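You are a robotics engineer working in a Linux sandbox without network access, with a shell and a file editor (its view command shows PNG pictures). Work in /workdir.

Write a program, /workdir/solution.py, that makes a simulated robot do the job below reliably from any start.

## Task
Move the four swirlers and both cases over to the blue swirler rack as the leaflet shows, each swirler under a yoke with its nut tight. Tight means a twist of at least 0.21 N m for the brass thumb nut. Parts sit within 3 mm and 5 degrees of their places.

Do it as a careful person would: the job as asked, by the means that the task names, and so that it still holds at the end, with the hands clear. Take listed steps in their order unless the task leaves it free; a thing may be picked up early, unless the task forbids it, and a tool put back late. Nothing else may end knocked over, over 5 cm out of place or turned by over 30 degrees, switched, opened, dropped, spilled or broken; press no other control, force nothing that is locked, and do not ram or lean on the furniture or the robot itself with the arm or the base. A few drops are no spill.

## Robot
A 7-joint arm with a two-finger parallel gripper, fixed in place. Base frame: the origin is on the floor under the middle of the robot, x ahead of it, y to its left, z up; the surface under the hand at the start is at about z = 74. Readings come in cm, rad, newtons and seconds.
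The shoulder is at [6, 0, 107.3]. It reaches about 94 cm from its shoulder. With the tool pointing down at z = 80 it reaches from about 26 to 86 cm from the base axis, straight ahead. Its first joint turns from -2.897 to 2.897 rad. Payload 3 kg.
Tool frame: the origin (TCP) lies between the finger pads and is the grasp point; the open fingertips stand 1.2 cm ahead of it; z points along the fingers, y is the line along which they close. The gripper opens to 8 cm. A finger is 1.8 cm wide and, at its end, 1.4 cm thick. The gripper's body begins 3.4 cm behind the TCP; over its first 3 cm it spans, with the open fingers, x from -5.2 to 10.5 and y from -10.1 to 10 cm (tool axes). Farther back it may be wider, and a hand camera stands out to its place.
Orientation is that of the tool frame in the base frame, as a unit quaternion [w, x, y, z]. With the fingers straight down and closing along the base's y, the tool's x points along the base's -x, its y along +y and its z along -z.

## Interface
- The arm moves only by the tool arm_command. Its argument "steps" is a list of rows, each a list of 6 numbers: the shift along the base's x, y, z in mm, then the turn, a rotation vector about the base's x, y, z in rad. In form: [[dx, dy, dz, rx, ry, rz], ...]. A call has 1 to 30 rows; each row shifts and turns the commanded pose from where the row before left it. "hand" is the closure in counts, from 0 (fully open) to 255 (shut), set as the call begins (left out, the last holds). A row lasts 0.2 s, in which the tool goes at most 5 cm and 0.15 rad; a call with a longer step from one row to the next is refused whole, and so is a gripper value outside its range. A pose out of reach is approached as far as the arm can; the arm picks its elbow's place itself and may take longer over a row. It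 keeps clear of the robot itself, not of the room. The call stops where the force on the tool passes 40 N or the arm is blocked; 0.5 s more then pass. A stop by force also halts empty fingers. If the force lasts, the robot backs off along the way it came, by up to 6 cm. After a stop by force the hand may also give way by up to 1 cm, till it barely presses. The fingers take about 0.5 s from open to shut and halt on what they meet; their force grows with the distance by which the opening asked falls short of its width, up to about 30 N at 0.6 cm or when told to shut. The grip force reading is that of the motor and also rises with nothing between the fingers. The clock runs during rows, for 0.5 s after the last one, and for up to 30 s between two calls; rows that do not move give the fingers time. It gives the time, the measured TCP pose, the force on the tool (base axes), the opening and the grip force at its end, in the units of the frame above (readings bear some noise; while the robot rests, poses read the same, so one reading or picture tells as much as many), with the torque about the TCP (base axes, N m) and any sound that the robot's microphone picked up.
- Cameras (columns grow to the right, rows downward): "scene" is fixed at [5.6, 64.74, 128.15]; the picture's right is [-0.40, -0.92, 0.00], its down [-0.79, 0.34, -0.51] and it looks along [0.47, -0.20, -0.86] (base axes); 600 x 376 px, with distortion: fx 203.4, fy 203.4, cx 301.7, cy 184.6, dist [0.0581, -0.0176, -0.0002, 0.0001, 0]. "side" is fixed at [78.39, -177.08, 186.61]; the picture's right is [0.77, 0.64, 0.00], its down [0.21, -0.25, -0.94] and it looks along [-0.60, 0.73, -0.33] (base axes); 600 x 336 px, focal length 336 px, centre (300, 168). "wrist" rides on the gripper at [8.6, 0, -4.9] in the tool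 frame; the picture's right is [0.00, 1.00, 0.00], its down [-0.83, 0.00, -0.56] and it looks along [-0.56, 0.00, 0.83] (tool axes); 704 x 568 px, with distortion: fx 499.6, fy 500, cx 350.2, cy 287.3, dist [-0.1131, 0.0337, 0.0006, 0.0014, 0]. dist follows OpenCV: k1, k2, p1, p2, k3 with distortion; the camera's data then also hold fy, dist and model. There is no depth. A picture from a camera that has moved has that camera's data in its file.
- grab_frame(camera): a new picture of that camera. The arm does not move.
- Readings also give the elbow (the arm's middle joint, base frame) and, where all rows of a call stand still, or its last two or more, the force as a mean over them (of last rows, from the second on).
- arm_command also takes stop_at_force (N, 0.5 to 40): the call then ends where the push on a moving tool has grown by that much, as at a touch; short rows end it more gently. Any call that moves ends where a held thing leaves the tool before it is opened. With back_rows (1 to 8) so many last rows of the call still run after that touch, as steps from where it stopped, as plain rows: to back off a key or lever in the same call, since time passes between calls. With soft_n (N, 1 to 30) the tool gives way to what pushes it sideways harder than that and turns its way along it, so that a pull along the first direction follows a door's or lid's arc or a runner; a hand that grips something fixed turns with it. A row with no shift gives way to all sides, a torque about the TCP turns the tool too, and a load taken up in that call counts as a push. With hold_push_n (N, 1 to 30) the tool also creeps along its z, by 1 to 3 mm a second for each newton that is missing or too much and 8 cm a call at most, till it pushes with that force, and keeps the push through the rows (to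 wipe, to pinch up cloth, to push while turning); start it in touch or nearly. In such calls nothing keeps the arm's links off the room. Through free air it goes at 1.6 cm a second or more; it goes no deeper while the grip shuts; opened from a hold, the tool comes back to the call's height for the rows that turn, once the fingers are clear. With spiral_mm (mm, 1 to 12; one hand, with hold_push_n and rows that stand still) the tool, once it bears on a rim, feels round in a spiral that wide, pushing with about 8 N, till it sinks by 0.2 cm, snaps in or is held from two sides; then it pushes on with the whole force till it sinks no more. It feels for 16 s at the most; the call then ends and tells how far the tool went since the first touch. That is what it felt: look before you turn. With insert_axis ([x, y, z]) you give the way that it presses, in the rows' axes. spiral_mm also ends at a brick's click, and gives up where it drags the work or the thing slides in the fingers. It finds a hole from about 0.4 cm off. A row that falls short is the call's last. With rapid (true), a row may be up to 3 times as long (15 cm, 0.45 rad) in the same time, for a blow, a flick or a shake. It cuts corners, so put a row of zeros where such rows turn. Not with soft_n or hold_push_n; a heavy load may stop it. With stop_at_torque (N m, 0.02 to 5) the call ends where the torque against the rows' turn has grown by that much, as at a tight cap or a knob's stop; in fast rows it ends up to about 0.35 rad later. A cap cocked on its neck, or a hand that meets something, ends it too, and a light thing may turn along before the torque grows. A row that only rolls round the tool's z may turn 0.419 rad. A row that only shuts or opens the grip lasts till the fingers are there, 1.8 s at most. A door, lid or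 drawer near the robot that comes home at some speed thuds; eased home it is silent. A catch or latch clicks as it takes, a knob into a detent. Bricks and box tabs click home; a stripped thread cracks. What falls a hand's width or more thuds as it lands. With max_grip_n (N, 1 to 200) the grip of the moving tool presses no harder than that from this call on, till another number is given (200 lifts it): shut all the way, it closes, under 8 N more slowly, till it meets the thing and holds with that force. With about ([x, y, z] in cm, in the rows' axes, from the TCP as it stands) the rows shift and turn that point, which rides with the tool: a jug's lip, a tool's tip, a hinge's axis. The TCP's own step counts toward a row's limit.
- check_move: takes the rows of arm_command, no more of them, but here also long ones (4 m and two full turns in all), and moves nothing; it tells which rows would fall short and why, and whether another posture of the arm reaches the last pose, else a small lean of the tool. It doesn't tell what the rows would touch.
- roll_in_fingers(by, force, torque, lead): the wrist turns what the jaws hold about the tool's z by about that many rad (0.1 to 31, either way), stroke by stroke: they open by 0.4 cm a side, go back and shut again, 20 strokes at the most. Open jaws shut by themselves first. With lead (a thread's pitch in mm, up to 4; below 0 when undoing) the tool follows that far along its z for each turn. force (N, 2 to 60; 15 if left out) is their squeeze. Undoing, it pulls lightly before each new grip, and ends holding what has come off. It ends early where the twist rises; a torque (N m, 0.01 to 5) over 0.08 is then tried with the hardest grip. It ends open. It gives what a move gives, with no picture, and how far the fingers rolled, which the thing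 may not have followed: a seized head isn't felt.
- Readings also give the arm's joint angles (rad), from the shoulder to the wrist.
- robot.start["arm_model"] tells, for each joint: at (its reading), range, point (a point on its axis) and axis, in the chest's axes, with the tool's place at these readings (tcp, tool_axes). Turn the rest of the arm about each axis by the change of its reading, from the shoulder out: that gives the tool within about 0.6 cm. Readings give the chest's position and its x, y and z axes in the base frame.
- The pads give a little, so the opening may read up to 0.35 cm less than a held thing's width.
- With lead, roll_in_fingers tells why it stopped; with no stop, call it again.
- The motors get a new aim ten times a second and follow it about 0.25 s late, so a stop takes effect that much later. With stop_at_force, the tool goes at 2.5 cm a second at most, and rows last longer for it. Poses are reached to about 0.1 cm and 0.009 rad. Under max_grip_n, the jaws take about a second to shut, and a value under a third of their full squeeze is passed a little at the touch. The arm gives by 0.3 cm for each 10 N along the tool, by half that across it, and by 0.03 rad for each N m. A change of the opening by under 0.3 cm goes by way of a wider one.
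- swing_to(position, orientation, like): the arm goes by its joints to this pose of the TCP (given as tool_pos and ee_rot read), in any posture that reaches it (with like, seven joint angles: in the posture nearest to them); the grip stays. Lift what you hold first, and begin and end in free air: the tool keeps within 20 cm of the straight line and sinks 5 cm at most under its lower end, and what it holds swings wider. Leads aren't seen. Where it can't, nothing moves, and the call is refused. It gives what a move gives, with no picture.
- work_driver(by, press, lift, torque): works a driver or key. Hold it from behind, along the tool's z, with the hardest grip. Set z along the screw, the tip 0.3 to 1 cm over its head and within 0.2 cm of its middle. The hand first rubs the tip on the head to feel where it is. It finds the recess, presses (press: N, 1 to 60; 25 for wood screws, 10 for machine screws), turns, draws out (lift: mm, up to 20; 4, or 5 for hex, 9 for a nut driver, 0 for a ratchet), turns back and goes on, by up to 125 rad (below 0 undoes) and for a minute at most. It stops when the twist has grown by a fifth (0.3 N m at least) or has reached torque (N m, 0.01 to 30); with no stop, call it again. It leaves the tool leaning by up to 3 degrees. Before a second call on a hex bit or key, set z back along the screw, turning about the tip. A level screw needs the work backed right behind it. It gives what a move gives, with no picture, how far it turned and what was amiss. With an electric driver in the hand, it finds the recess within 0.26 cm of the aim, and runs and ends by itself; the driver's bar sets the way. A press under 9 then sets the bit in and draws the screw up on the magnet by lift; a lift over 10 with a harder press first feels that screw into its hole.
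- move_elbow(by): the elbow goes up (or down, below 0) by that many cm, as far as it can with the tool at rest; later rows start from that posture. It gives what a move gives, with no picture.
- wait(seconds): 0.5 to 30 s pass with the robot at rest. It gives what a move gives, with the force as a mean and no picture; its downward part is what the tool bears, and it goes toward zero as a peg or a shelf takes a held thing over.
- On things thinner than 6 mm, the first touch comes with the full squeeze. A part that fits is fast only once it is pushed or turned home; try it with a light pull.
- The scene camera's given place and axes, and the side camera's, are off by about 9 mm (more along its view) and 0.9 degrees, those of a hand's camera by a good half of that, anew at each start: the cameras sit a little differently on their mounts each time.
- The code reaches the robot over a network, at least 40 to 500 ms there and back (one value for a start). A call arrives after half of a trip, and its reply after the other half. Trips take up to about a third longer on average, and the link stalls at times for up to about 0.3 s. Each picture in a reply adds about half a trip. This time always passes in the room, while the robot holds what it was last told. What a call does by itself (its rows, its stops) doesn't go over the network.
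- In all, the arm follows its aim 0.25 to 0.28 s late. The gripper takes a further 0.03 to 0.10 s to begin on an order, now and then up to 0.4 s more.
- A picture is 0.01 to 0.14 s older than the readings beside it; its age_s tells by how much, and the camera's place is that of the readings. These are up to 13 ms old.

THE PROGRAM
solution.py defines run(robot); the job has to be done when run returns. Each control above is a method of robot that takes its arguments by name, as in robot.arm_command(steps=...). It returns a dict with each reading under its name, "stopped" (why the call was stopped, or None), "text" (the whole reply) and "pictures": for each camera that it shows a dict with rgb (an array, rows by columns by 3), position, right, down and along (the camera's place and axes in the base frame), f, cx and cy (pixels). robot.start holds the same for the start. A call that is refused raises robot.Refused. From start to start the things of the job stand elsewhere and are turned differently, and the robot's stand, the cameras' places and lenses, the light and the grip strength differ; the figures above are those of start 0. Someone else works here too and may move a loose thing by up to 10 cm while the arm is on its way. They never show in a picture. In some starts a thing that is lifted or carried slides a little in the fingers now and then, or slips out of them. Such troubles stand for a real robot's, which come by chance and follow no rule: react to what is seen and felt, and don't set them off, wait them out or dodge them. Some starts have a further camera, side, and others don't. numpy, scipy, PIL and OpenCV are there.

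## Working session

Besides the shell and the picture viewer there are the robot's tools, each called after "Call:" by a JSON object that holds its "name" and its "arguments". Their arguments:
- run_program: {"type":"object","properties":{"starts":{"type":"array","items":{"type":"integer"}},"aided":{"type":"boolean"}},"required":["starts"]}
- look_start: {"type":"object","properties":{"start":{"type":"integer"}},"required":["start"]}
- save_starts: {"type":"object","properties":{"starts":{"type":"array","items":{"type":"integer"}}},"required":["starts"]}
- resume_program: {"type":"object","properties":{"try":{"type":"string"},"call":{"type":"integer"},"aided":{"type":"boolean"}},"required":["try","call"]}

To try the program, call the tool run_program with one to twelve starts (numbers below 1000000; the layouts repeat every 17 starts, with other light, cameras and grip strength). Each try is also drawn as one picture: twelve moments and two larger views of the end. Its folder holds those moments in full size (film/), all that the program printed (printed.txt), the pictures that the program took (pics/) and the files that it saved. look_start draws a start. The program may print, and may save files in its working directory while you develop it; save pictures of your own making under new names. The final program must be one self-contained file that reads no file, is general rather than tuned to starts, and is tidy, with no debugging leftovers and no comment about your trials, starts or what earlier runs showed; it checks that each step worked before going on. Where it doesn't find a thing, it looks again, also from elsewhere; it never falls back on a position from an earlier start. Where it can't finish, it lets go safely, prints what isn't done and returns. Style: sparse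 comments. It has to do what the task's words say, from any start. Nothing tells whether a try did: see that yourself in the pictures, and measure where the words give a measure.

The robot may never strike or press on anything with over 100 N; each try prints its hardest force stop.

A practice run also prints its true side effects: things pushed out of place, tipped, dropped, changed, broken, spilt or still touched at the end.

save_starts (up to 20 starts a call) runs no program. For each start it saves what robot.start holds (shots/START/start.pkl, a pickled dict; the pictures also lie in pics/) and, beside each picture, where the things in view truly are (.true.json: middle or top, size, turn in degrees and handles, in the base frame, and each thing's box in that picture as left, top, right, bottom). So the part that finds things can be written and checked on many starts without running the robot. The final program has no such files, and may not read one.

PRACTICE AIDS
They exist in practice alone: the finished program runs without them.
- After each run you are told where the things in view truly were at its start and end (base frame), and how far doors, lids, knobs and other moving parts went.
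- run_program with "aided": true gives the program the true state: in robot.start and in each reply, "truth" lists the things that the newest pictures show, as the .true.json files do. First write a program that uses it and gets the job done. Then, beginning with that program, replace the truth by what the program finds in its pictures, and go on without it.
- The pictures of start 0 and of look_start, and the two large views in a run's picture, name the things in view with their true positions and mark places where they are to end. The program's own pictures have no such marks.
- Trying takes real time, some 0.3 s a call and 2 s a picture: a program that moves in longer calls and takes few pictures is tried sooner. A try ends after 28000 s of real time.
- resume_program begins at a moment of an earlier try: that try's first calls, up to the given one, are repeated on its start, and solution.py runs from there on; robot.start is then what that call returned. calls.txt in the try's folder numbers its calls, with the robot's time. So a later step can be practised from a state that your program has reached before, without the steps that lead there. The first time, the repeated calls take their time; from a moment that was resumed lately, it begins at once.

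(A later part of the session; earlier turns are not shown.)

Call:
{"name": "run_program", "arguments": {"starts": [0,1,2,3,4,6,7,11,13,14,17,31], "aided": true}}

```text
start 0: the program ran to its end; ended at 68 s after 28 calls; force stops 0; side effects: none; picture: runs/010_start0/film.png
truly, at the start (base frame, cm): small swirler middle [15.0, 66.4, 77.1], turned -44.0 degrees; neck yoke middle [2.0, 63.6, 74.5], turned 23.0 degrees; small swirler middle [-2.4, 55.1, 77.1], turned -164.0 degrees; neck yoke middle [24.7, 32.9, 74.5], turned 45.0 degrees; small swirler middle [24.3, 74.1, 77.1], turned 8.0 degrees; neck yoke middle [33.2, 24.0, 74.5], turned 143.0 degrees; small swirler middle [8.7, 53.0, 77.1], turned 69.0 degrees; neck yoke middle [39.5, 18.0, 74.5], turned 120.0 degrees; pin case middle [56.4, 11.8, 75.9], turned -146.0 degrees; target case middle [62.3, 27.6, 75.9], turned -54.0 degrees; brass thumb nut middle [74.0, 40.1, 74.8], turned 40.0 degrees; brass thumb nut middle [47.2, 15.6, 74.8], turned -101.0 degrees; brass thumb nut middle [55.2, 22.1, 74.8], turned -78.0 degrees; brass thumb nut middle [45.5, 9.7, 74.8], turned 103.0 degrees; grey t-shirt middle [69.9, -8.9, 75.1], its own corners (two of the hem, then the upper outer ends) [[84.2, -21.1, 74.2], [94.5, 3.8, 74.2], [70.2, 11.2, 74.1], [60.6, -30.1, 74.1]], the middle of its top edge [48.9, -8.8, 74.9], 45% lying open
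truly, at the end (base frame, cm): small swirler middle [15.0, 66.4, 77.1], turned -44.0 degrees; neck yoke middle [2.0, 63.6, 74.5], turned 23.0 degrees; small swirler middle [-2.4, 55.1, 77.1], turned -164.0 degrees; neck yoke middle [24.7, 32.9, 74.5], turned 45.0 degrees; small swirler middle [24.3, 74.1, 77.1], turned 8.0 degrees; neck yoke middle [33.2, 24.0, 74.5], turned 143.0 degrees; small swirler middle [8.7, 53.0, 77.1], turned 69.0 degrees; neck yoke middle [39.5, 18.0, 74.5], turned 120.0 degrees; pin case middle [56.4, 11.8, 75.9], turned -146.0 degrees; target case middle [62.3, 27.6, 75.9], turned -54.0 degrees; brass thumb nut middle [74.0, 40.1, 74.8], turned 40.0 degrees; brass thumb nut middle [47.2, 15.6, 74.8], turned -101.0 degrees; brass thumb nut middle [55.2, 22.1, 74.8], turned -78.0 degrees; brass thumb nut middle [45.5, 9.7, 74.8], turned 103.0 degrees; leaflet middle [49.4, 56.2, 91.3], turned -45.0 degrees; grey t-shirt middle [69.9, -8.9, 75.1], its own corners (two of the hem, then the upper outer ends) [[84.2, -21.1, 74.2], [94.5, 3.8, 74.2], [70.2, 11.2, 74.1], [60.6, -30.1, 74.1]], the middle of its top edge [48.9, -8.8, 74.9], 45% lying open
[-0.161 -0.103 -0.739] [-0.0049 -0.0033  0.0118] [35.383 42.125 74.013] -45.08 [12, 6, 9, 13, 11, 12, 10]

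start 1: the program ran to its end; ended at 77 s after 28 calls; force stops 0; side effects: none; picture: runs/010_start1/film.png
truly, at the start (base frame, cm): small swirler middle [48.4, 42.7, 77.1], turned 78.0 degrees; neck yoke middle [39.5, 32.1, 74.5], turned 155.0 degrees; small swirler middle [59.8, 36.4, 77.1], turned -132.0 degrees; neck yoke middle [43.1, 16.9, 74.5], turned 9.0 degrees; small swirler middle [71.1, 41.9, 77.1], turned -163.0 degrees; neck yoke middle [43.6, 2.0, 74.5], turned 10.0 degrees; small swirler middle [39.1, 47.0, 77.1], turned -66.0 degrees; neck yoke middle [45.8, -23.8, 74.5], turned -32.0 degrees; pin case middle [69.8, -18.6, 75.9], turned 44.0 degrees; target case middle [67.2, -29.4, 75.9], turned 136.0 degrees; brass thumb nut middle [35.8, 5.4, 74.8], turned -110.0 degrees; brass thumb nut middle [57.7, -17.0, 74.8], turned 151.0 degrees; brass thumb nut middle [39.8, -9.2, 74.8], turned -82.0 degrees; brass thumb nut middle [36.2, -20.3, 74.8], turned -136.0 degrees; blue swirler rack middle [54.8, 9.8, 77.4], turned -90.0 degrees; leaflet middle [74.7, 9.8, 91.3], turned -90.0 degrees
truly, at the end (base frame, cm): small swirler middle [48.4, 42.7, 77.1], turned 78.0 degrees; neck yoke middle [39.5, 32.1, 74.5], turned 155.0 degrees; small swirler middle [59.8, 36.4, 77.1], turned -132.0 degrees; neck yoke middle [43.1, 16.9, 74.5], turned 9.0 degrees; small swirler middle [71.1, 41.9, 77.1], turned -163.0 degrees; neck yoke middle [43.6, 2.0, 74.5], turned 10.0 degrees; small swirler middle [39.1, 47.0, 77.1], turned -66.0 degrees; neck yoke middle [45.8, -23.8, 74.5], turned -32.0 degrees; pin case middle [69.8, -18.6, 75.9], turned 44.0 degrees; target case middle [67.2, -29.4, 75.9], turned 136.0 degrees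; brass thumb nut middle [35.8, 5.4, 74.8], turned -110.0 degrees; brass thumb nut middle [57.7, -17.0, 74.8], turned 151.0 degrees; brass thumb nut middle [39.8, -9.2, 74.8], turned -82.0 degrees; brass thumb nut middle [36.2, -20.3, 74.8], turned -136.0 degrees; leaflet middle [74.7, 9.8, 91.3], turned -90.0 degrees; grey t-shirt middle [43.1, -50.7, 75.1], its own corners (two of the hem, then the upper outer ends) [[44.7, -69.5, 74.2], [69.5, -59.1, 74.2], [57.6, -36.7, 74.1], [21.6, -59.1, 74.1]], the middle of its top edge [28.4, -35.8, 74.9], 45% lying open
[-0.146 -0.257 -0.449] [ 0.0036 -0.0052 -0.0012] [54.767  9.876 74.066] -90.06 [11, 6, 9, 13, 12, 12, 9]

start 2: the program ran to its end; ended at 47 s after 26 calls; force stops 0; side effects: none; picture: runs/010_start2/film.png
truly, at the start (base frame, cm): small swirler middle [22.7, 56.8, 77.1], turned -157.0 degrees; neck yoke middle [26.6, 31.3, 74.5], turned -151.0 degrees; small swirler middle [13.1, 63.3, 77.1], turned 77.0 degrees; neck yoke middle [32.8, 37.1, 74.5], turned -133.0 degrees; small swirler middle [33.9, 63.2, 77.1], turned 73.0 degrees; neck yoke middle [38.7, 25.7, 74.5], turned -22.0 degrees; small swirler middle [29.3, 70.2, 77.1], turned 170.0 degrees; neck yoke middle [52.7, 13.5, 74.5], turned 46.0 degrees; pin case middle [68.7, 11.1, 75.9], turned -86.0 degrees; target case middle [79.7, 30.1, 75.9], turned -108.0 degrees; brass thumb nut middle [69.4, 26.1, 74.8], turned -46.0 degrees; brass thumb nut middle [63.6, 3.6, 74.8], turned 154.0 degrees; brass thumb nut middle [45.1, 13.3, 74.8], turned 135.0 degrees; brass thumb nut middle [60.3, -2.0, 74.8], turned 1.0 degrees; blue swirler rack middle [46.0, 38.6, 77.4], turned -45.0 degrees
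truly, at the end (base frame, cm): small swirler middle [22.7, 56.8, 77.1], turned -157.0 degrees; neck yoke middle [26.6, 31.3, 74.5], turned -151.0 degrees; small swirler middle [13.1, 63.3, 77.1], turned 77.0 degrees; neck yoke middle [32.8, 37.1, 74.5], turned -133.0 degrees; small swirler middle [33.9, 63.2, 77.1], turned 73.0 degrees; neck yoke middle [38.7, 25.7, 74.5], turned -22.0 degrees; small swirler middle [29.3, 70.2, 77.1], turned 170.0 degrees; neck yoke middle [52.7, 13.5, 74.5], turned 46.0 degrees; pin case middle [68.7, 11.1, 75.9], turned -86.0 degrees; target case middle [79.7, 30.1, 75.9], turned -108.0 degrees; brass thumb nut middle [69.4, 26.1, 74.8], turned -46.0 degrees; brass thumb nut middle [63.6, 3.6, 74.8], turned 154.0 degrees; brass thumb nut middle [45.1, 13.3, 74.8], turned 135.0 degrees; brass thumb nut middle [60.3, -2.0, 74.8], turned 1.0 degrees; pen pot middle [24.6, 91.1, 78.9], turned -45.0 degrees; leaflet middle [60.0, 52.7, 91.3], turned -45.0 degrees
[-0.012 -0.253  0.487] [-0.0105  0.0034  0.001 ] [45.999 38.629 74.037] -45.04 [10, 6, 9, 12, 11, 10, 9]

start 3: the program ran to its end; ended at 72 s after 28 calls; force stops 0; side effects: none; picture: runs/010_start3/film.png
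truly, at the start (base frame, cm): small swirler middle [12.0, 64.2, 77.1], turned -50.0 degrees; neck yoke middle [9.6, 56.0, 74.5], turned 33.0 degrees; small swirler middle [18.9, 72.6, 77.1], turned 91.0 degrees; neck yoke middle [19.9, 44.2, 74.5], turned 98.0 degrees; small swirler middle [23.9, 80.7, 77.1], turned 62.0 degrees; neck yoke middle [29.1, 33.7, 74.5], turned 62.0 degrees; small swirler middle [9.1, 74.9, 77.1], turned 9.0 degrees; neck yoke middle [43.0, 22.9, 74.5], turned 43.0 degrees; pin case middle [48.8, 25.9, 75.9], turned -130.0 degrees; target case middle [68.2, 37.4, 75.9], turned -91.0 degrees; brass thumb nut middle [56.6, 18.5, 74.8], turned 68.0 degrees; brass thumb nut middle [52.3, 31.5, 74.8], turned 12.0 degrees; brass thumb nut middle [36.4, 21.3, 74.8], turned -179.0 degrees; brass thumb nut middle [71.6, 45.8, 74.8], turned 44.0 degrees; white target post middle [-26.9, 86.0, 77.4], turned -45.0 degrees
truly, at the end (base frame, cm): small swirler middle [12.0, 64.2, 77.1], turned -50.0 degrees; neck yoke middle [9.6, 56.0, 74.5], turned 33.0 degrees; small swirler middle [18.9, 72.6, 77.1], turned 91.0 degrees; neck yoke middle [19.9, 44.2, 74.5], turned 98.0 degrees; small swirler middle [23.9, 80.7, 77.1], turned 62.0 degrees; neck yoke middle [29.1, 33.7, 74.5], turned 62.0 degrees; small swirler middle [9.1, 74.9, 77.1], turned 9.0 degrees; neck yoke middle [43.0, 22.9, 74.5], turned 43.0 degrees; pin case middle [48.8, 25.9, 75.9], turned -130.0 degrees; target case middle [68.2, 37.4, 75.9], turned -91.0 degrees; brass thumb nut middle [56.6, 18.5, 74.8], turned 68.0 degrees; brass thumb nut middle [52.3, 31.5, 74.8], turned 12.0 degrees; brass thumb nut middle [36.4, 21.3, 74.8], turned -179.0 degrees; brass thumb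 nut middle [71.6, 45.8, 74.8], turned 44.0 degrees; leaflet middle [49.4, 63.3, 91.3], turned -45.0 degrees; grey t-shirt middle [69.9, -1.8, 75.1], its own corners (two of the hem, then the upper outer ends) [[84.2, -14.0, 74.2], [94.5, 10.8, 74.2], [70.2, 18.3, 74.1], [60.6, -23.0, 74.1]], the middle of its top edge [48.9, -1.7, 74.9], 45% lying open
[-0.087 -0.313  0.807] [-0.0065 -0.0005  0.0139] [35.284 49.175 74.051] -45.08 [14, 6, 9, 13, 11, 10, 10]

start 4: the program ran to its end; ended at 66 s after 28 calls; force stops 0; side effects: none; picture: runs/010_start4/film.png
truly, at the start (base frame, cm): small swirler middle [27.8, 86.0, 77.1], turned 95.0 degrees; neck yoke middle [13.4, 52.3, 74.5], turned 23.0 degrees; small swirler middle [2.6, 60.2, 77.1], turned -19.0 degrees; neck yoke middle [25.4, 42.8, 74.5], turned 52.0 degrees; small swirler middle [30.8, 73.6, 77.1], turned 69.0 degrees; neck yoke middle [35.4, 31.1, 74.5], turned 44.0 degrees; small swirler middle [18.6, 65.5, 77.1], turned 86.0 degrees; neck yoke middle [47.4, 22.1, 74.5], turned 39.0 degrees; pin case middle [67.3, 38.2, 75.9], turned 145.0 degrees; target case middle [75.2, 31.2, 75.9], turned -51.0 degrees; brass thumb nut middle [40.7, 20.8, 74.8], turned 127.0 degrees; brass thumb nut middle [53.2, 9.8, 74.8], turned 118.0 degrees; brass thumb nut middle [61.8, 30.0, 74.8], turned -159.0 degrees; brass thumb nut middle [56.4, 15.1, 74.8], turned 19.0 degrees
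truly, at the end (base frame, cm): small swirler middle [27.8, 86.0, 77.1], turned 95.0 degrees; neck yoke middle [13.4, 52.3, 74.5], turned 23.0 degrees; small swirler middle [2.6, 60.2, 77.1], turned -19.0 degrees; neck yoke middle [25.4, 42.8, 74.5], turned 52.0 degrees; small swirler middle [30.8, 73.6, 77.1], turned 69.0 degrees; neck yoke middle [35.4, 31.1, 74.5], turned 44.0 degrees; small swirler middle [18.6, 65.5, 77.1], turned 86.0 degrees; neck yoke middle [47.4, 22.1, 74.5], turned 39.0 degrees; pin case middle [67.3, 38.2, 75.9], turned 145.0 degrees; target case middle [75.2, 31.2, 75.9], turned -51.0 degrees; brass thumb nut middle [40.7, 20.8, 74.8], turned 127.0 degrees; brass thumb nut middle [53.2, 9.8, 74.8], turned 118.0 degrees; brass thumb nut middle [61.8, 30.0, 74.8], turned -159.0 degrees; brass thumb nut middle [56.4, 15.1, 74.8], turned 19.0 degrees; leaflet middle [52.9, 59.7, 91.3], turned -45.0 degrees; grey t-shirt middle [73.4, -5.4, 75.1], its own corners (two of the hem, then the upper outer ends) [[87.8, -17.5, 74.2], [98.0, 7.3, 74.2], [73.8, 14.8, 74.1], [64.1, -26.6, 74.1]], the middle of its top edge [52.4, -5.2, 74.9], 45% lying open
[ 0.517  0.285 -1.292] [-0.008   0.0056  0.0006] [38.885 45.59  74.027] -45.05 [14, 6, 9, 12, 12, 10, 9]

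start 6: the program ran to its end; ended at 50 s after 26 calls; force stops 0; side effects: none; picture: runs/010_start6/film.png
truly, at the start (base frame, cm): small swirler middle [27.9, 41.0, 77.1], turned 63.0 degrees; neck yoke middle [9.0, 53.9, 74.5], turned -91.0 degrees; small swirler middle [17.3, 60.0, 77.1], turned 149.0 degrees; neck yoke middle [23.2, 34.4, 74.5], turned -137.0 degrees; small swirler middle [25.4, 63.1, 77.1], turned -5.0 degrees; neck yoke middle [37.6, 31.4, 74.5], turned 44.0 degrees; small swirler middle [27.1, 82.0, 77.1], turned 115.0 degrees; neck yoke middle [50.7, 11.5, 74.5], turned 52.0 degrees; pin case middle [62.3, 16.2, 75.9], turned -45.0 degrees; target case middle [81.7, 29.8, 75.9], turned 40.0 degrees; brass thumb nut middle [57.0, 20.3, 74.8], turned 21.0 degrees; brass thumb nut middle [66.5, 12.0, 74.8], turned -113.0 degrees; brass thumb nut middle [67.1, 24.8, 74.8], turned -122.0 degrees; brass thumb nut middle [40.2, 20.0, 74.8], turned -169.0 degrees; grey t-shirt middle [77.0, -8.9, 75.1], its own corners (two of the hem, then the upper outer ends) [[91.3, -21.1, 74.2], [101.6, 3.8, 74.2], [77.3, 11.2, 74.1], [67.7, -30.1, 74.1]], the middle of its top edge [56.0, -8.8, 74.9], 45% lying open
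truly, at the end (base frame, cm): small swirler middle [27.9, 41.0, 77.1], turned 63.0 degrees; neck yoke middle [9.0, 53.9, 74.5], turned -91.0 degrees; small swirler middle [17.3, 60.0, 77.1], turned 149.0 degrees; neck yoke middle [23.2, 34.4, 74.5], turned -137.0 degrees; small swirler middle [25.4, 63.1, 77.1], turned -5.0 degrees; neck yoke middle [37.6, 31.4, 74.5], turned 44.0 degrees; small swirler middle [27.1, 82.0, 77.1], turned 115.0 degrees; neck yoke middle [50.7, 11.5, 74.5], turned 52.0 degrees; pin case middle [62.3, 16.2, 75.9], turned -45.0 degrees; target case middle [81.7, 29.8, 75.9], turned 40.0 degrees; brass thumb nut middle [57.0, 20.3, 74.8], turned 21.0 degrees; brass thumb nut middle [66.5, 12.0, 74.8], turned -113.0 degrees; brass thumb nut middle [67.1, 24.8, 74.8], turned -122.0 degrees; brass thumb nut middle [40.2, 20.0, 74.8], turned -169.0 degrees; pen pot middle [21.1, 94.6, 78.9], turned -45.0 degrees; leaflet middle [56.5, 56.2, 91.3], turned -45.0 degrees
[0.251 0.602 0.573] [-0.0032 -0.     -0.0019] [42.421 42.093 74.013] -45.09 [12, 6, 9, 11, 11, 11, 10]

start 7: the program ran to its end; ended at 52 s after 26 calls; force stops 0; side effects: none; picture: runs/010_start7/film.png
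truly, at the start (base frame, cm): small swirler middle [33.2, 82.0, 77.1], turned 0.0 degrees; neck yoke middle [14.1, 64.0, 74.5], turned -149.0 degrees; small swirler middle [33.5, 68.9, 77.1], turned -158.0 degrees; neck yoke middle [30.9, 46.4, 74.5], turned 46.0 degrees; small swirler middle [22.3, 53.3, 77.1], turned 46.0 degrees; neck yoke middle [42.8, 35.6, 74.5], turned 67.0 degrees; small swirler middle [22.4, 67.0, 77.1], turned -29.0 degrees; neck yoke middle [51.7, 26.4, 74.5], turned 136.0 degrees; pin case middle [83.0, 25.7, 75.9], turned 131.0 degrees; target case middle [65.6, 25.0, 75.9], turned -148.0 degrees; brass thumb nut middle [81.9, 42.0, 74.8], turned -132.0 degrees; brass thumb nut middle [56.3, 20.6, 74.8], turned 111.0 degrees; brass thumb nut middle [76.0, 29.8, 74.8], turned 164.0 degrees; brass thumb nut middle [72.6, 21.3, 74.8], turned -95.0 degrees; blue swirler rack middle [49.5, 49.2, 77.4], turned -45.0 degrees; leaflet middle [63.5, 63.3, 91.3], turned -45.0 degrees
truly, at the end (base frame, cm): small swirler middle [33.2, 82.0, 77.1], turned 0.0 degrees; neck yoke middle [14.1, 64.0, 74.5], turned -149.0 degrees; small swirler middle [33.5, 68.9, 77.1], turned -158.0 degrees; neck yoke middle [30.9, 46.4, 74.5], turned 46.0 degrees; small swirler middle [22.3, 53.3, 77.1], turned 46.0 degrees; neck yoke middle [42.8, 35.6, 74.5], turned 67.0 degrees; small swirler middle [22.4, 67.0, 77.1], turned -29.0 degrees; neck yoke middle [51.7, 26.4, 74.5], turned 136.0 degrees; pin case middle [83.0, 25.7, 75.9], turned 131.0 degrees; target case middle [65.6, 25.0, 75.9], turned -148.0 degrees; brass thumb nut middle [81.9, 42.0, 74.8], turned -132.0 degrees; brass thumb nut middle [56.3, 20.6, 74.8], turned 111.0 degrees; brass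 thumb nut middle [76.0, 29.8, 74.8], turned 164.0 degrees; brass thumb nut middle [72.6, 21.3, 74.8], turned -95.0 degrees; leaflet middle [63.5, 63.3, 91.3], turned -45.0 degrees; grey t-shirt middle [84.0, -1.8, 75.1], its own corners (two of the hem, then the upper outer ends) [[98.4, -14.0, 74.2], [108.6, 10.8, 74.2], [84.4, 18.3, 74.1], [74.7, -23.0, 74.1]], the middle of its top edge [63.1, -1.7, 74.9], 45% lying open
[-0.492 -0.331  0.083] [-0.0015 -0.0039 -0.0027] [49.492 49.154 74.004] -45.09 [10, 6, 9, 13, 12, 10, 9]

start 11: the program ran to its end; ended at 66 s after 28 calls; force stops 0; side effects: none; picture: runs/010_start11/film.png
truly, at the start (base frame, cm): small swirler middle [4.7, 57.2, 77.1], turned -147.0 degrees; neck yoke middle [-6.7, 58.8, 74.5], turned 40.0 degrees; small swirler middle [-5.8, 71.0, 77.1], turned -95.0 degrees; neck yoke middle [12.4, 45.0, 74.5], turned -163.0 degrees; small swirler middle [9.9, 79.7, 77.1], turned 126.0 degrees; neck yoke middle [23.2, 35.5, 74.5], turned 44.0 degrees; small swirler middle [6.6, 66.2, 77.1], turned 28.0 degrees; neck yoke middle [35.2, 26.5, 74.5], turned 41.0 degrees; pin case middle [49.4, 21.6, 75.9], turned 93.0 degrees; target case middle [58.5, 34.4, 75.9], turned -47.0 degrees; brass thumb nut middle [34.3, 16.1, 74.8], turned 103.0 degrees; brass thumb nut middle [42.9, 29.7, 74.8], turned -145.0 degrees; brass thumb nut middle [63.2, 50.3, 74.8], turned 61.0 degrees; brass thumb nut middle [45.2, 15.5, 74.8], turned -35.0 degrees; blue swirler rack middle [28.3, 49.2, 77.4], turned -45.0 degrees; leaflet middle [42.3, 63.3, 91.3], turned -45.0 degrees
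truly, at the end (base frame, cm): small swirler middle [4.7, 57.2, 77.1], turned -147.0 degrees; neck yoke middle [-6.7, 58.8, 74.5], turned 40.0 degrees; small swirler middle [-5.8, 71.0, 77.1], turned -95.0 degrees; neck yoke middle [12.4, 45.0, 74.5], turned -163.0 degrees; small swirler middle [9.9, 79.7, 77.1], turned 126.0 degrees; neck yoke middle [23.2, 35.5, 74.5], turned 44.0 degrees; small swirler middle [6.6, 66.2, 77.1], turned 28.0 degrees; neck yoke middle [35.2, 26.5, 74.5], turned 41.0 degrees; pin case middle [49.4, 21.6, 75.9], turned 93.0 degrees; target case middle [58.5, 34.4, 75.9], turned -47.0 degrees; brass thumb nut middle [34.3, 16.1, 74.8], turned 103.0 degrees; brass thumb nut middle [42.9, 29.7, 74.8], turned -145.0 degrees; brass thumb nut middle [63.2, 50.3, 74.8], turned 61.0 degrees; brass thumb nut middle [45.2, 15.5, 74.8], turned -35.0 degrees; leaflet middle [42.3, 63.3, 91.3], turned -45.0 degrees; grey t-shirt middle [62.8, -1.8, 75.1], its own corners (two of the hem, then the upper outer ends) [[77.2, -14.0, 74.2], [87.4, 10.8, 74.2], [63.2, 18.3, 74.1], [53.5, -23.0, 74.1]], the middle of its top edge [41.8, -1.7, 74.9], 45% lying open
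[-0.083 -0.535  0.1  ] [ 0.0031  0.0098 -0.0038] [28.209 49.201 74.009] -45.05 [12, 6, 9, 13, 12, 11, 9]

start 13: the program ran to its end; ended at 46 s after 26 calls; force stops 0; side effects: none; picture: runs/010_start13/film.png
truly, at the start (base frame, cm): small swirler middle [59.0, 37.2, 77.1], turned 100.0 degrees; neck yoke middle [49.4, 33.6, 74.5], turned 9.0 degrees; small swirler middle [56.3, 46.8, 77.1], turned 41.0 degrees; neck yoke middle [50.4, 16.9, 74.5], turned -3.0 degrees; small swirler middle [67.7, 36.8, 77.1], turned -115.0 degrees; neck yoke middle [49.2, 2.6, 74.5], turned 4.0 degrees; small swirler middle [80.4, 42.3, 77.1], turned 108.0 degrees; neck yoke middle [48.7, -12.3, 74.5], turned -7.0 degrees; pin case middle [58.0, -25.4, 75.9], turned 5.0 degrees; target case middle [69.6, -16.7, 75.9], turned 133.0 degrees; brass thumb nut middle [62.4, -17.3, 74.8], turned -90.0 degrees; brass thumb nut middle [65.8, -25.1, 74.8], turned 121.0 degrees; brass thumb nut middle [78.0, -14.9, 74.8], turned -25.0 degrees; brass thumb nut middle [47.7, -26.5, 74.8], turned 112.0 degrees; grey t-shirt middle [53.1, -50.7, 75.1], its own corners (two of the hem, then the upper outer ends) [[54.7, -69.5, 74.2], [79.5, -59.1, 74.2], [67.6, -36.7, 74.1], [31.6, -59.1, 74.1]], the middle of its top edge [38.4, -35.8, 74.9], 45% lying open
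truly, at the end (base frame, cm): small swirler middle [59.0, 37.2, 77.1], turned 100.0 degrees; neck yoke middle [49.4, 33.6, 74.5], turned 9.0 degrees; small swirler middle [56.3, 46.8, 77.1], turned 41.0 degrees; neck yoke middle [50.4, 16.9, 74.5], turned -3.0 degrees; small swirler middle [67.7, 36.8, 77.1], turned -115.0 degrees; neck yoke middle [49.2, 2.6, 74.5], turned 4.0 degrees; small swirler middle [80.4, 42.3, 77.1], turned 108.0 degrees; neck yoke middle [48.7, -12.3, 74.5], turned -7.0 degrees; pin case middle [58.0, -25.4, 75.9], turned 5.0 degrees; target case middle [69.6, -16.7, 75.9], turned 133.0 degrees; brass thumb nut middle [62.4, -17.3, 74.8], turned -90.0 degrees; brass thumb nut middle [65.8, -25.1, 74.8], turned 121.0 degrees; brass thumb nut middle [78.0, -14.9, 74.8], turned -25.0 degrees; brass thumb nut middle [47.7, -26.5, 74.8], turned 112.0 degrees; leaflet middle [84.7, 9.8, 91.3], turned -90.0 degrees; grey t-shirt middle [53.1, -50.7, 75.1], its own corners (two of the hem, then the upper outer ends) [[54.7, -69.5, 74.2], [79.5, -59.1, 74.2], [67.6, -36.7, 74.1], [31.6, -59.1, 74.1]], the middle of its top edge [38.4, -35.8, 74.9], 45% lying open
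[-0.056 -0.154 -0.364] [0.0055 0.0042 0.0106] [64.772  9.879 74.037] -89.97 [11, 6, 9, 13, 12, 11, 9]

start 14: the program ran to its end; ended at 64 s after 28 calls; force stops 0; side effects: none; picture: runs/010_start14/film.png
truly, at the start (base frame, cm): small swirler middle [33.5, 50.5, 77.1], turned 5.0 degrees; neck yoke middle [32.2, 37.2, 74.5], turned 145.0 degrees; small swirler middle [52.8, 38.9, 77.1], turned 110.0 degrees; neck yoke middle [34.7, 16.8, 74.5], turned 130.0 degrees; small swirler middle [64.9, 39.5, 77.1], turned -73.0 degrees; neck yoke middle [35.1, 3.0, 74.5], turned -169.0 degrees; small swirler middle [66.0, 49.6, 77.1], turned -124.0 degrees; neck yoke middle [38.4, -14.3, 74.5], turned -10.0 degrees; pin case middle [44.9, -25.6, 75.9], turned -80.0 degrees; target case middle [66.8, -15.8, 75.9], turned 90.0 degrees; brass thumb nut middle [57.4, -17.0, 74.8], turned 96.0 degrees; brass thumb nut middle [66.6, -22.0, 74.8], turned 159.0 degrees; brass thumb nut middle [30.6, -20.0, 74.8], turned 111.0 degrees; brass thumb nut middle [35.4, -29.2, 74.8], turned -136.0 degrees; blue swirler rack middle [49.8, 9.8, 77.4], turned -90.0 degrees; leaflet middle [69.7, 9.8, 91.3], turned -90.0 degrees
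truly, at the end (base frame, cm): small swirler middle [33.5, 50.5, 77.1], turned 5.0 degrees; neck yoke middle [32.2, 37.2, 74.5], turned 145.0 degrees; small swirler middle [52.8, 38.9, 77.1], turned 110.0 degrees; neck yoke middle [34.7, 16.8, 74.5], turned 130.0 degrees; small swirler middle [64.9, 39.5, 77.1], turned -73.0 degrees; neck yoke middle [35.1, 3.0, 74.5], turned -169.0 degrees; small swirler middle [66.0, 49.6, 77.1], turned -124.0 degrees; neck yoke middle [38.4, -14.3, 74.5], turned -10.0 degrees; pin case middle [44.9, -25.6, 75.9], turned -80.0 degrees; target case middle [66.8, -15.8, 75.9], turned 90.0 degrees; brass thumb nut middle [57.4, -17.0, 74.8], turned 96.0 degrees; brass thumb nut middle [66.6, -22.0, 74.8], turned 159.0 degrees; brass thumb nut middle [30.6, -20.0, 74.8], turned 111.0 degrees; brass thumb nut middle [35.4, -29.2, 74.8], turned -136.0 degrees; leaflet middle [69.7, 9.8, 91.3], turned -90.0 degrees; grey t-shirt middle [38.1, -50.7, 75.1], its own corners (two of the hem, then the upper outer ends) [[39.7, -69.5, 74.2], [64.5, -59.1, 74.2], [52.6, -36.7, 74.1], [16.6, -59.1, 74.1]], the middle of its top edge [23.4, -35.8, 74.9], 45% lying open
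[ 0.225  0.382 -0.232] [-0.0015 -0.0052 -0.0054] [49.722  9.832 74.03 ] -90.09 [14, 6, 9, 12, 12, 11, 10]

start 17: the program ran to its end; ended at 66 s after 28 calls; force stops 0; side effects: none; picture: runs/010_start17/film.png
truly, at the start (base frame, cm): small swirler middle [15.0, 66.4, 77.1], turned -44.0 degrees; neck yoke middle [2.0, 63.6, 74.5], turned 23.0 degrees; small swirler middle [-2.4, 55.1, 77.1], turned -164.0 degrees; neck yoke middle [24.7, 32.9, 74.5], turned 45.0 degrees; small swirler middle [24.3, 74.1, 77.1], turned 8.0 degrees; neck yoke middle [33.2, 24.0, 74.5], turned 143.0 degrees; small swirler middle [8.7, 53.0, 77.1], turned 69.0 degrees; neck yoke middle [39.5, 18.0, 74.5], turned 120.0 degrees; pin case middle [56.4, 11.8, 75.9], turned -146.0 degrees; target case middle [62.3, 27.6, 75.9], turned -54.0 degrees; brass thumb nut middle [47.2, 15.6, 74.8], turned -101.0 degrees; brass thumb nut middle [55.2, 22.1, 74.8], turned -78.0 degrees; brass thumb nut middle [45.5, 9.7, 74.8], turned 103.0 degrees
truly, at the end (base frame, cm): small swirler middle [15.0, 66.4, 77.1], turned -44.0 degrees; neck yoke middle [2.0, 63.6, 74.5], turned 23.0 degrees; small swirler middle [-2.4, 55.1, 77.1], turned -164.0 degrees; neck yoke middle [24.7, 32.9, 74.5], turned 45.0 degrees; small swirler middle [24.3, 74.1, 77.1], turned 8.0 degrees; neck yoke middle [33.2, 24.0, 74.5], turned 143.0 degrees; small swirler middle [8.7, 53.0, 77.1], turned 69.0 degrees; neck yoke middle [39.5, 18.0, 74.5], turned 120.0 degrees; pin case middle [56.4, 11.8, 75.9], turned -146.0 degrees; target case middle [62.3, 27.6, 75.9], turned -54.0 degrees; brass thumb nut middle [74.0, 40.1, 74.8], turned 40.0 degrees; brass thumb nut middle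 [47.2, 15.6, 74.8], turned -101.0 degrees; brass thumb nut middle [55.2, 22.1, 74.8], turned -78.0 degrees; brass thumb nut middle [45.5, 9.7, 74.8], turned 103.0 degrees; leaflet middle [49.4, 56.2, 91.3], turned -45.0 degrees; grey t-shirt middle [69.9, -8.9, 75.1], its own corners (two of the hem, then the upper outer ends) [[84.2, -21.1, 74.2], [94.5, 3.8, 74.2], [70.2, 11.2, 74.1], [60.6, -30.1, 74.1]], the middle of its top edge [48.9, -8.8, 74.9], 45% lying open
[-0.159 -0.43  -1.268] [ 0.0059  0.0004 -0.0076] [35.306 42.103 74.037] -45.0 [12, 6, 10, 13, 12, 12, 7]

start 31: the program ran to its end; ended at 66 s after 28 calls; force stops 0; side effects: none; picture: runs/010_start31/film.png
truly, at the start (base frame, cm): small swirler middle [33.5, 50.5, 77.1], turned 5.0 degrees; neck yoke middle [32.2, 37.2, 74.5], turned 145.0 degrees; small swirler middle [52.8, 38.8, 77.1], turned 110.0 degrees; neck yoke middle [34.7, 16.8, 74.5], turned 130.0 degrees; small swirler middle [64.9, 39.5, 77.1], turned -73.0 degrees; neck yoke middle [35.1, 2.9, 74.5], turned -169.0 degrees; small swirler middle [66.0, 49.6, 77.1], turned -124.0 degrees; neck yoke middle [38.4, -14.3, 74.5], turned -10.0 degrees; pin case middle [44.9, -25.6, 75.9], turned -80.0 degrees; target case middle [66.8, -15.9, 75.9], turned 90.0 degrees; brass thumb nut middle [57.4, -17.0, 74.8], turned 96.0 degrees; brass thumb nut middle [66.6, -22.1, 74.8], turned 158.0 degrees; brass thumb nut middle [30.6, -20.0, 74.8], turned 111.0 degrees; brass thumb nut middle [35.4, -29.2, 74.8], turned -136.0 degrees
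truly, at the end (base frame, cm): small swirler middle [33.5, 50.5, 77.1], turned 5.0 degrees; neck yoke middle [32.2, 37.2, 74.5], turned 145.0 degrees; small swirler middle [52.8, 38.8, 77.1], turned 110.0 degrees; neck yoke middle [34.7, 16.8, 74.5], turned 130.0 degrees; small swirler middle [64.9, 39.5, 77.1], turned -73.0 degrees; neck yoke middle [35.1, 2.9, 74.5], turned -169.0 degrees; small swirler middle [66.0, 49.6, 77.1], turned -124.0 degrees; neck yoke middle [38.4, -14.3, 74.5], turned -10.0 degrees; pin case middle [44.9, -25.6, 75.9], turned -80.0 degrees; target case middle [66.8, -15.9, 75.9], turned 90.0 degrees; brass thumb nut middle [57.4, -17.0, 74.8], turned 96.0 degrees; brass thumb nut middle [66.6, -22.1, 74.8], turned 158.0 degrees; brass thumb nut middle [30.6, -20.0, 74.8], turned 111.0 degrees; brass thumb nut middle [35.4, -29.2, 74.8], turned -136.0 degrees; leaflet middle [69.7, 9.8, 91.3], turned -90.0 degrees; grey t-shirt middle [38.1, -50.7, 75.1], its own corners (two of the hem, then the upper outer ends) [[39.7, -69.5, 74.2], [64.5, -59.2, 74.2], [52.6, -36.7, 74.1], [16.5, -59.1, 74.1]], the middle of its top edge [23.4, -35.8, 74.9], 45% lying open
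[-0.358  0.086 -0.214] [-0.0027 -0.0101 -0.0034] [49.794  9.87  74.015] -90.08 [13, 6, 9, 12, 12, 10, 9]
```

```bash
cd /workdir; ls runs
```

```text
002_start12
003_start16
005_start16
006_start16
007_start16
008_start16
009_start16
010_start0
010_start1
010_start11
010_start13
010_start14
010_start17
010_start2
010_start3
010_start31
010_start4
010_start6
010_start7
```

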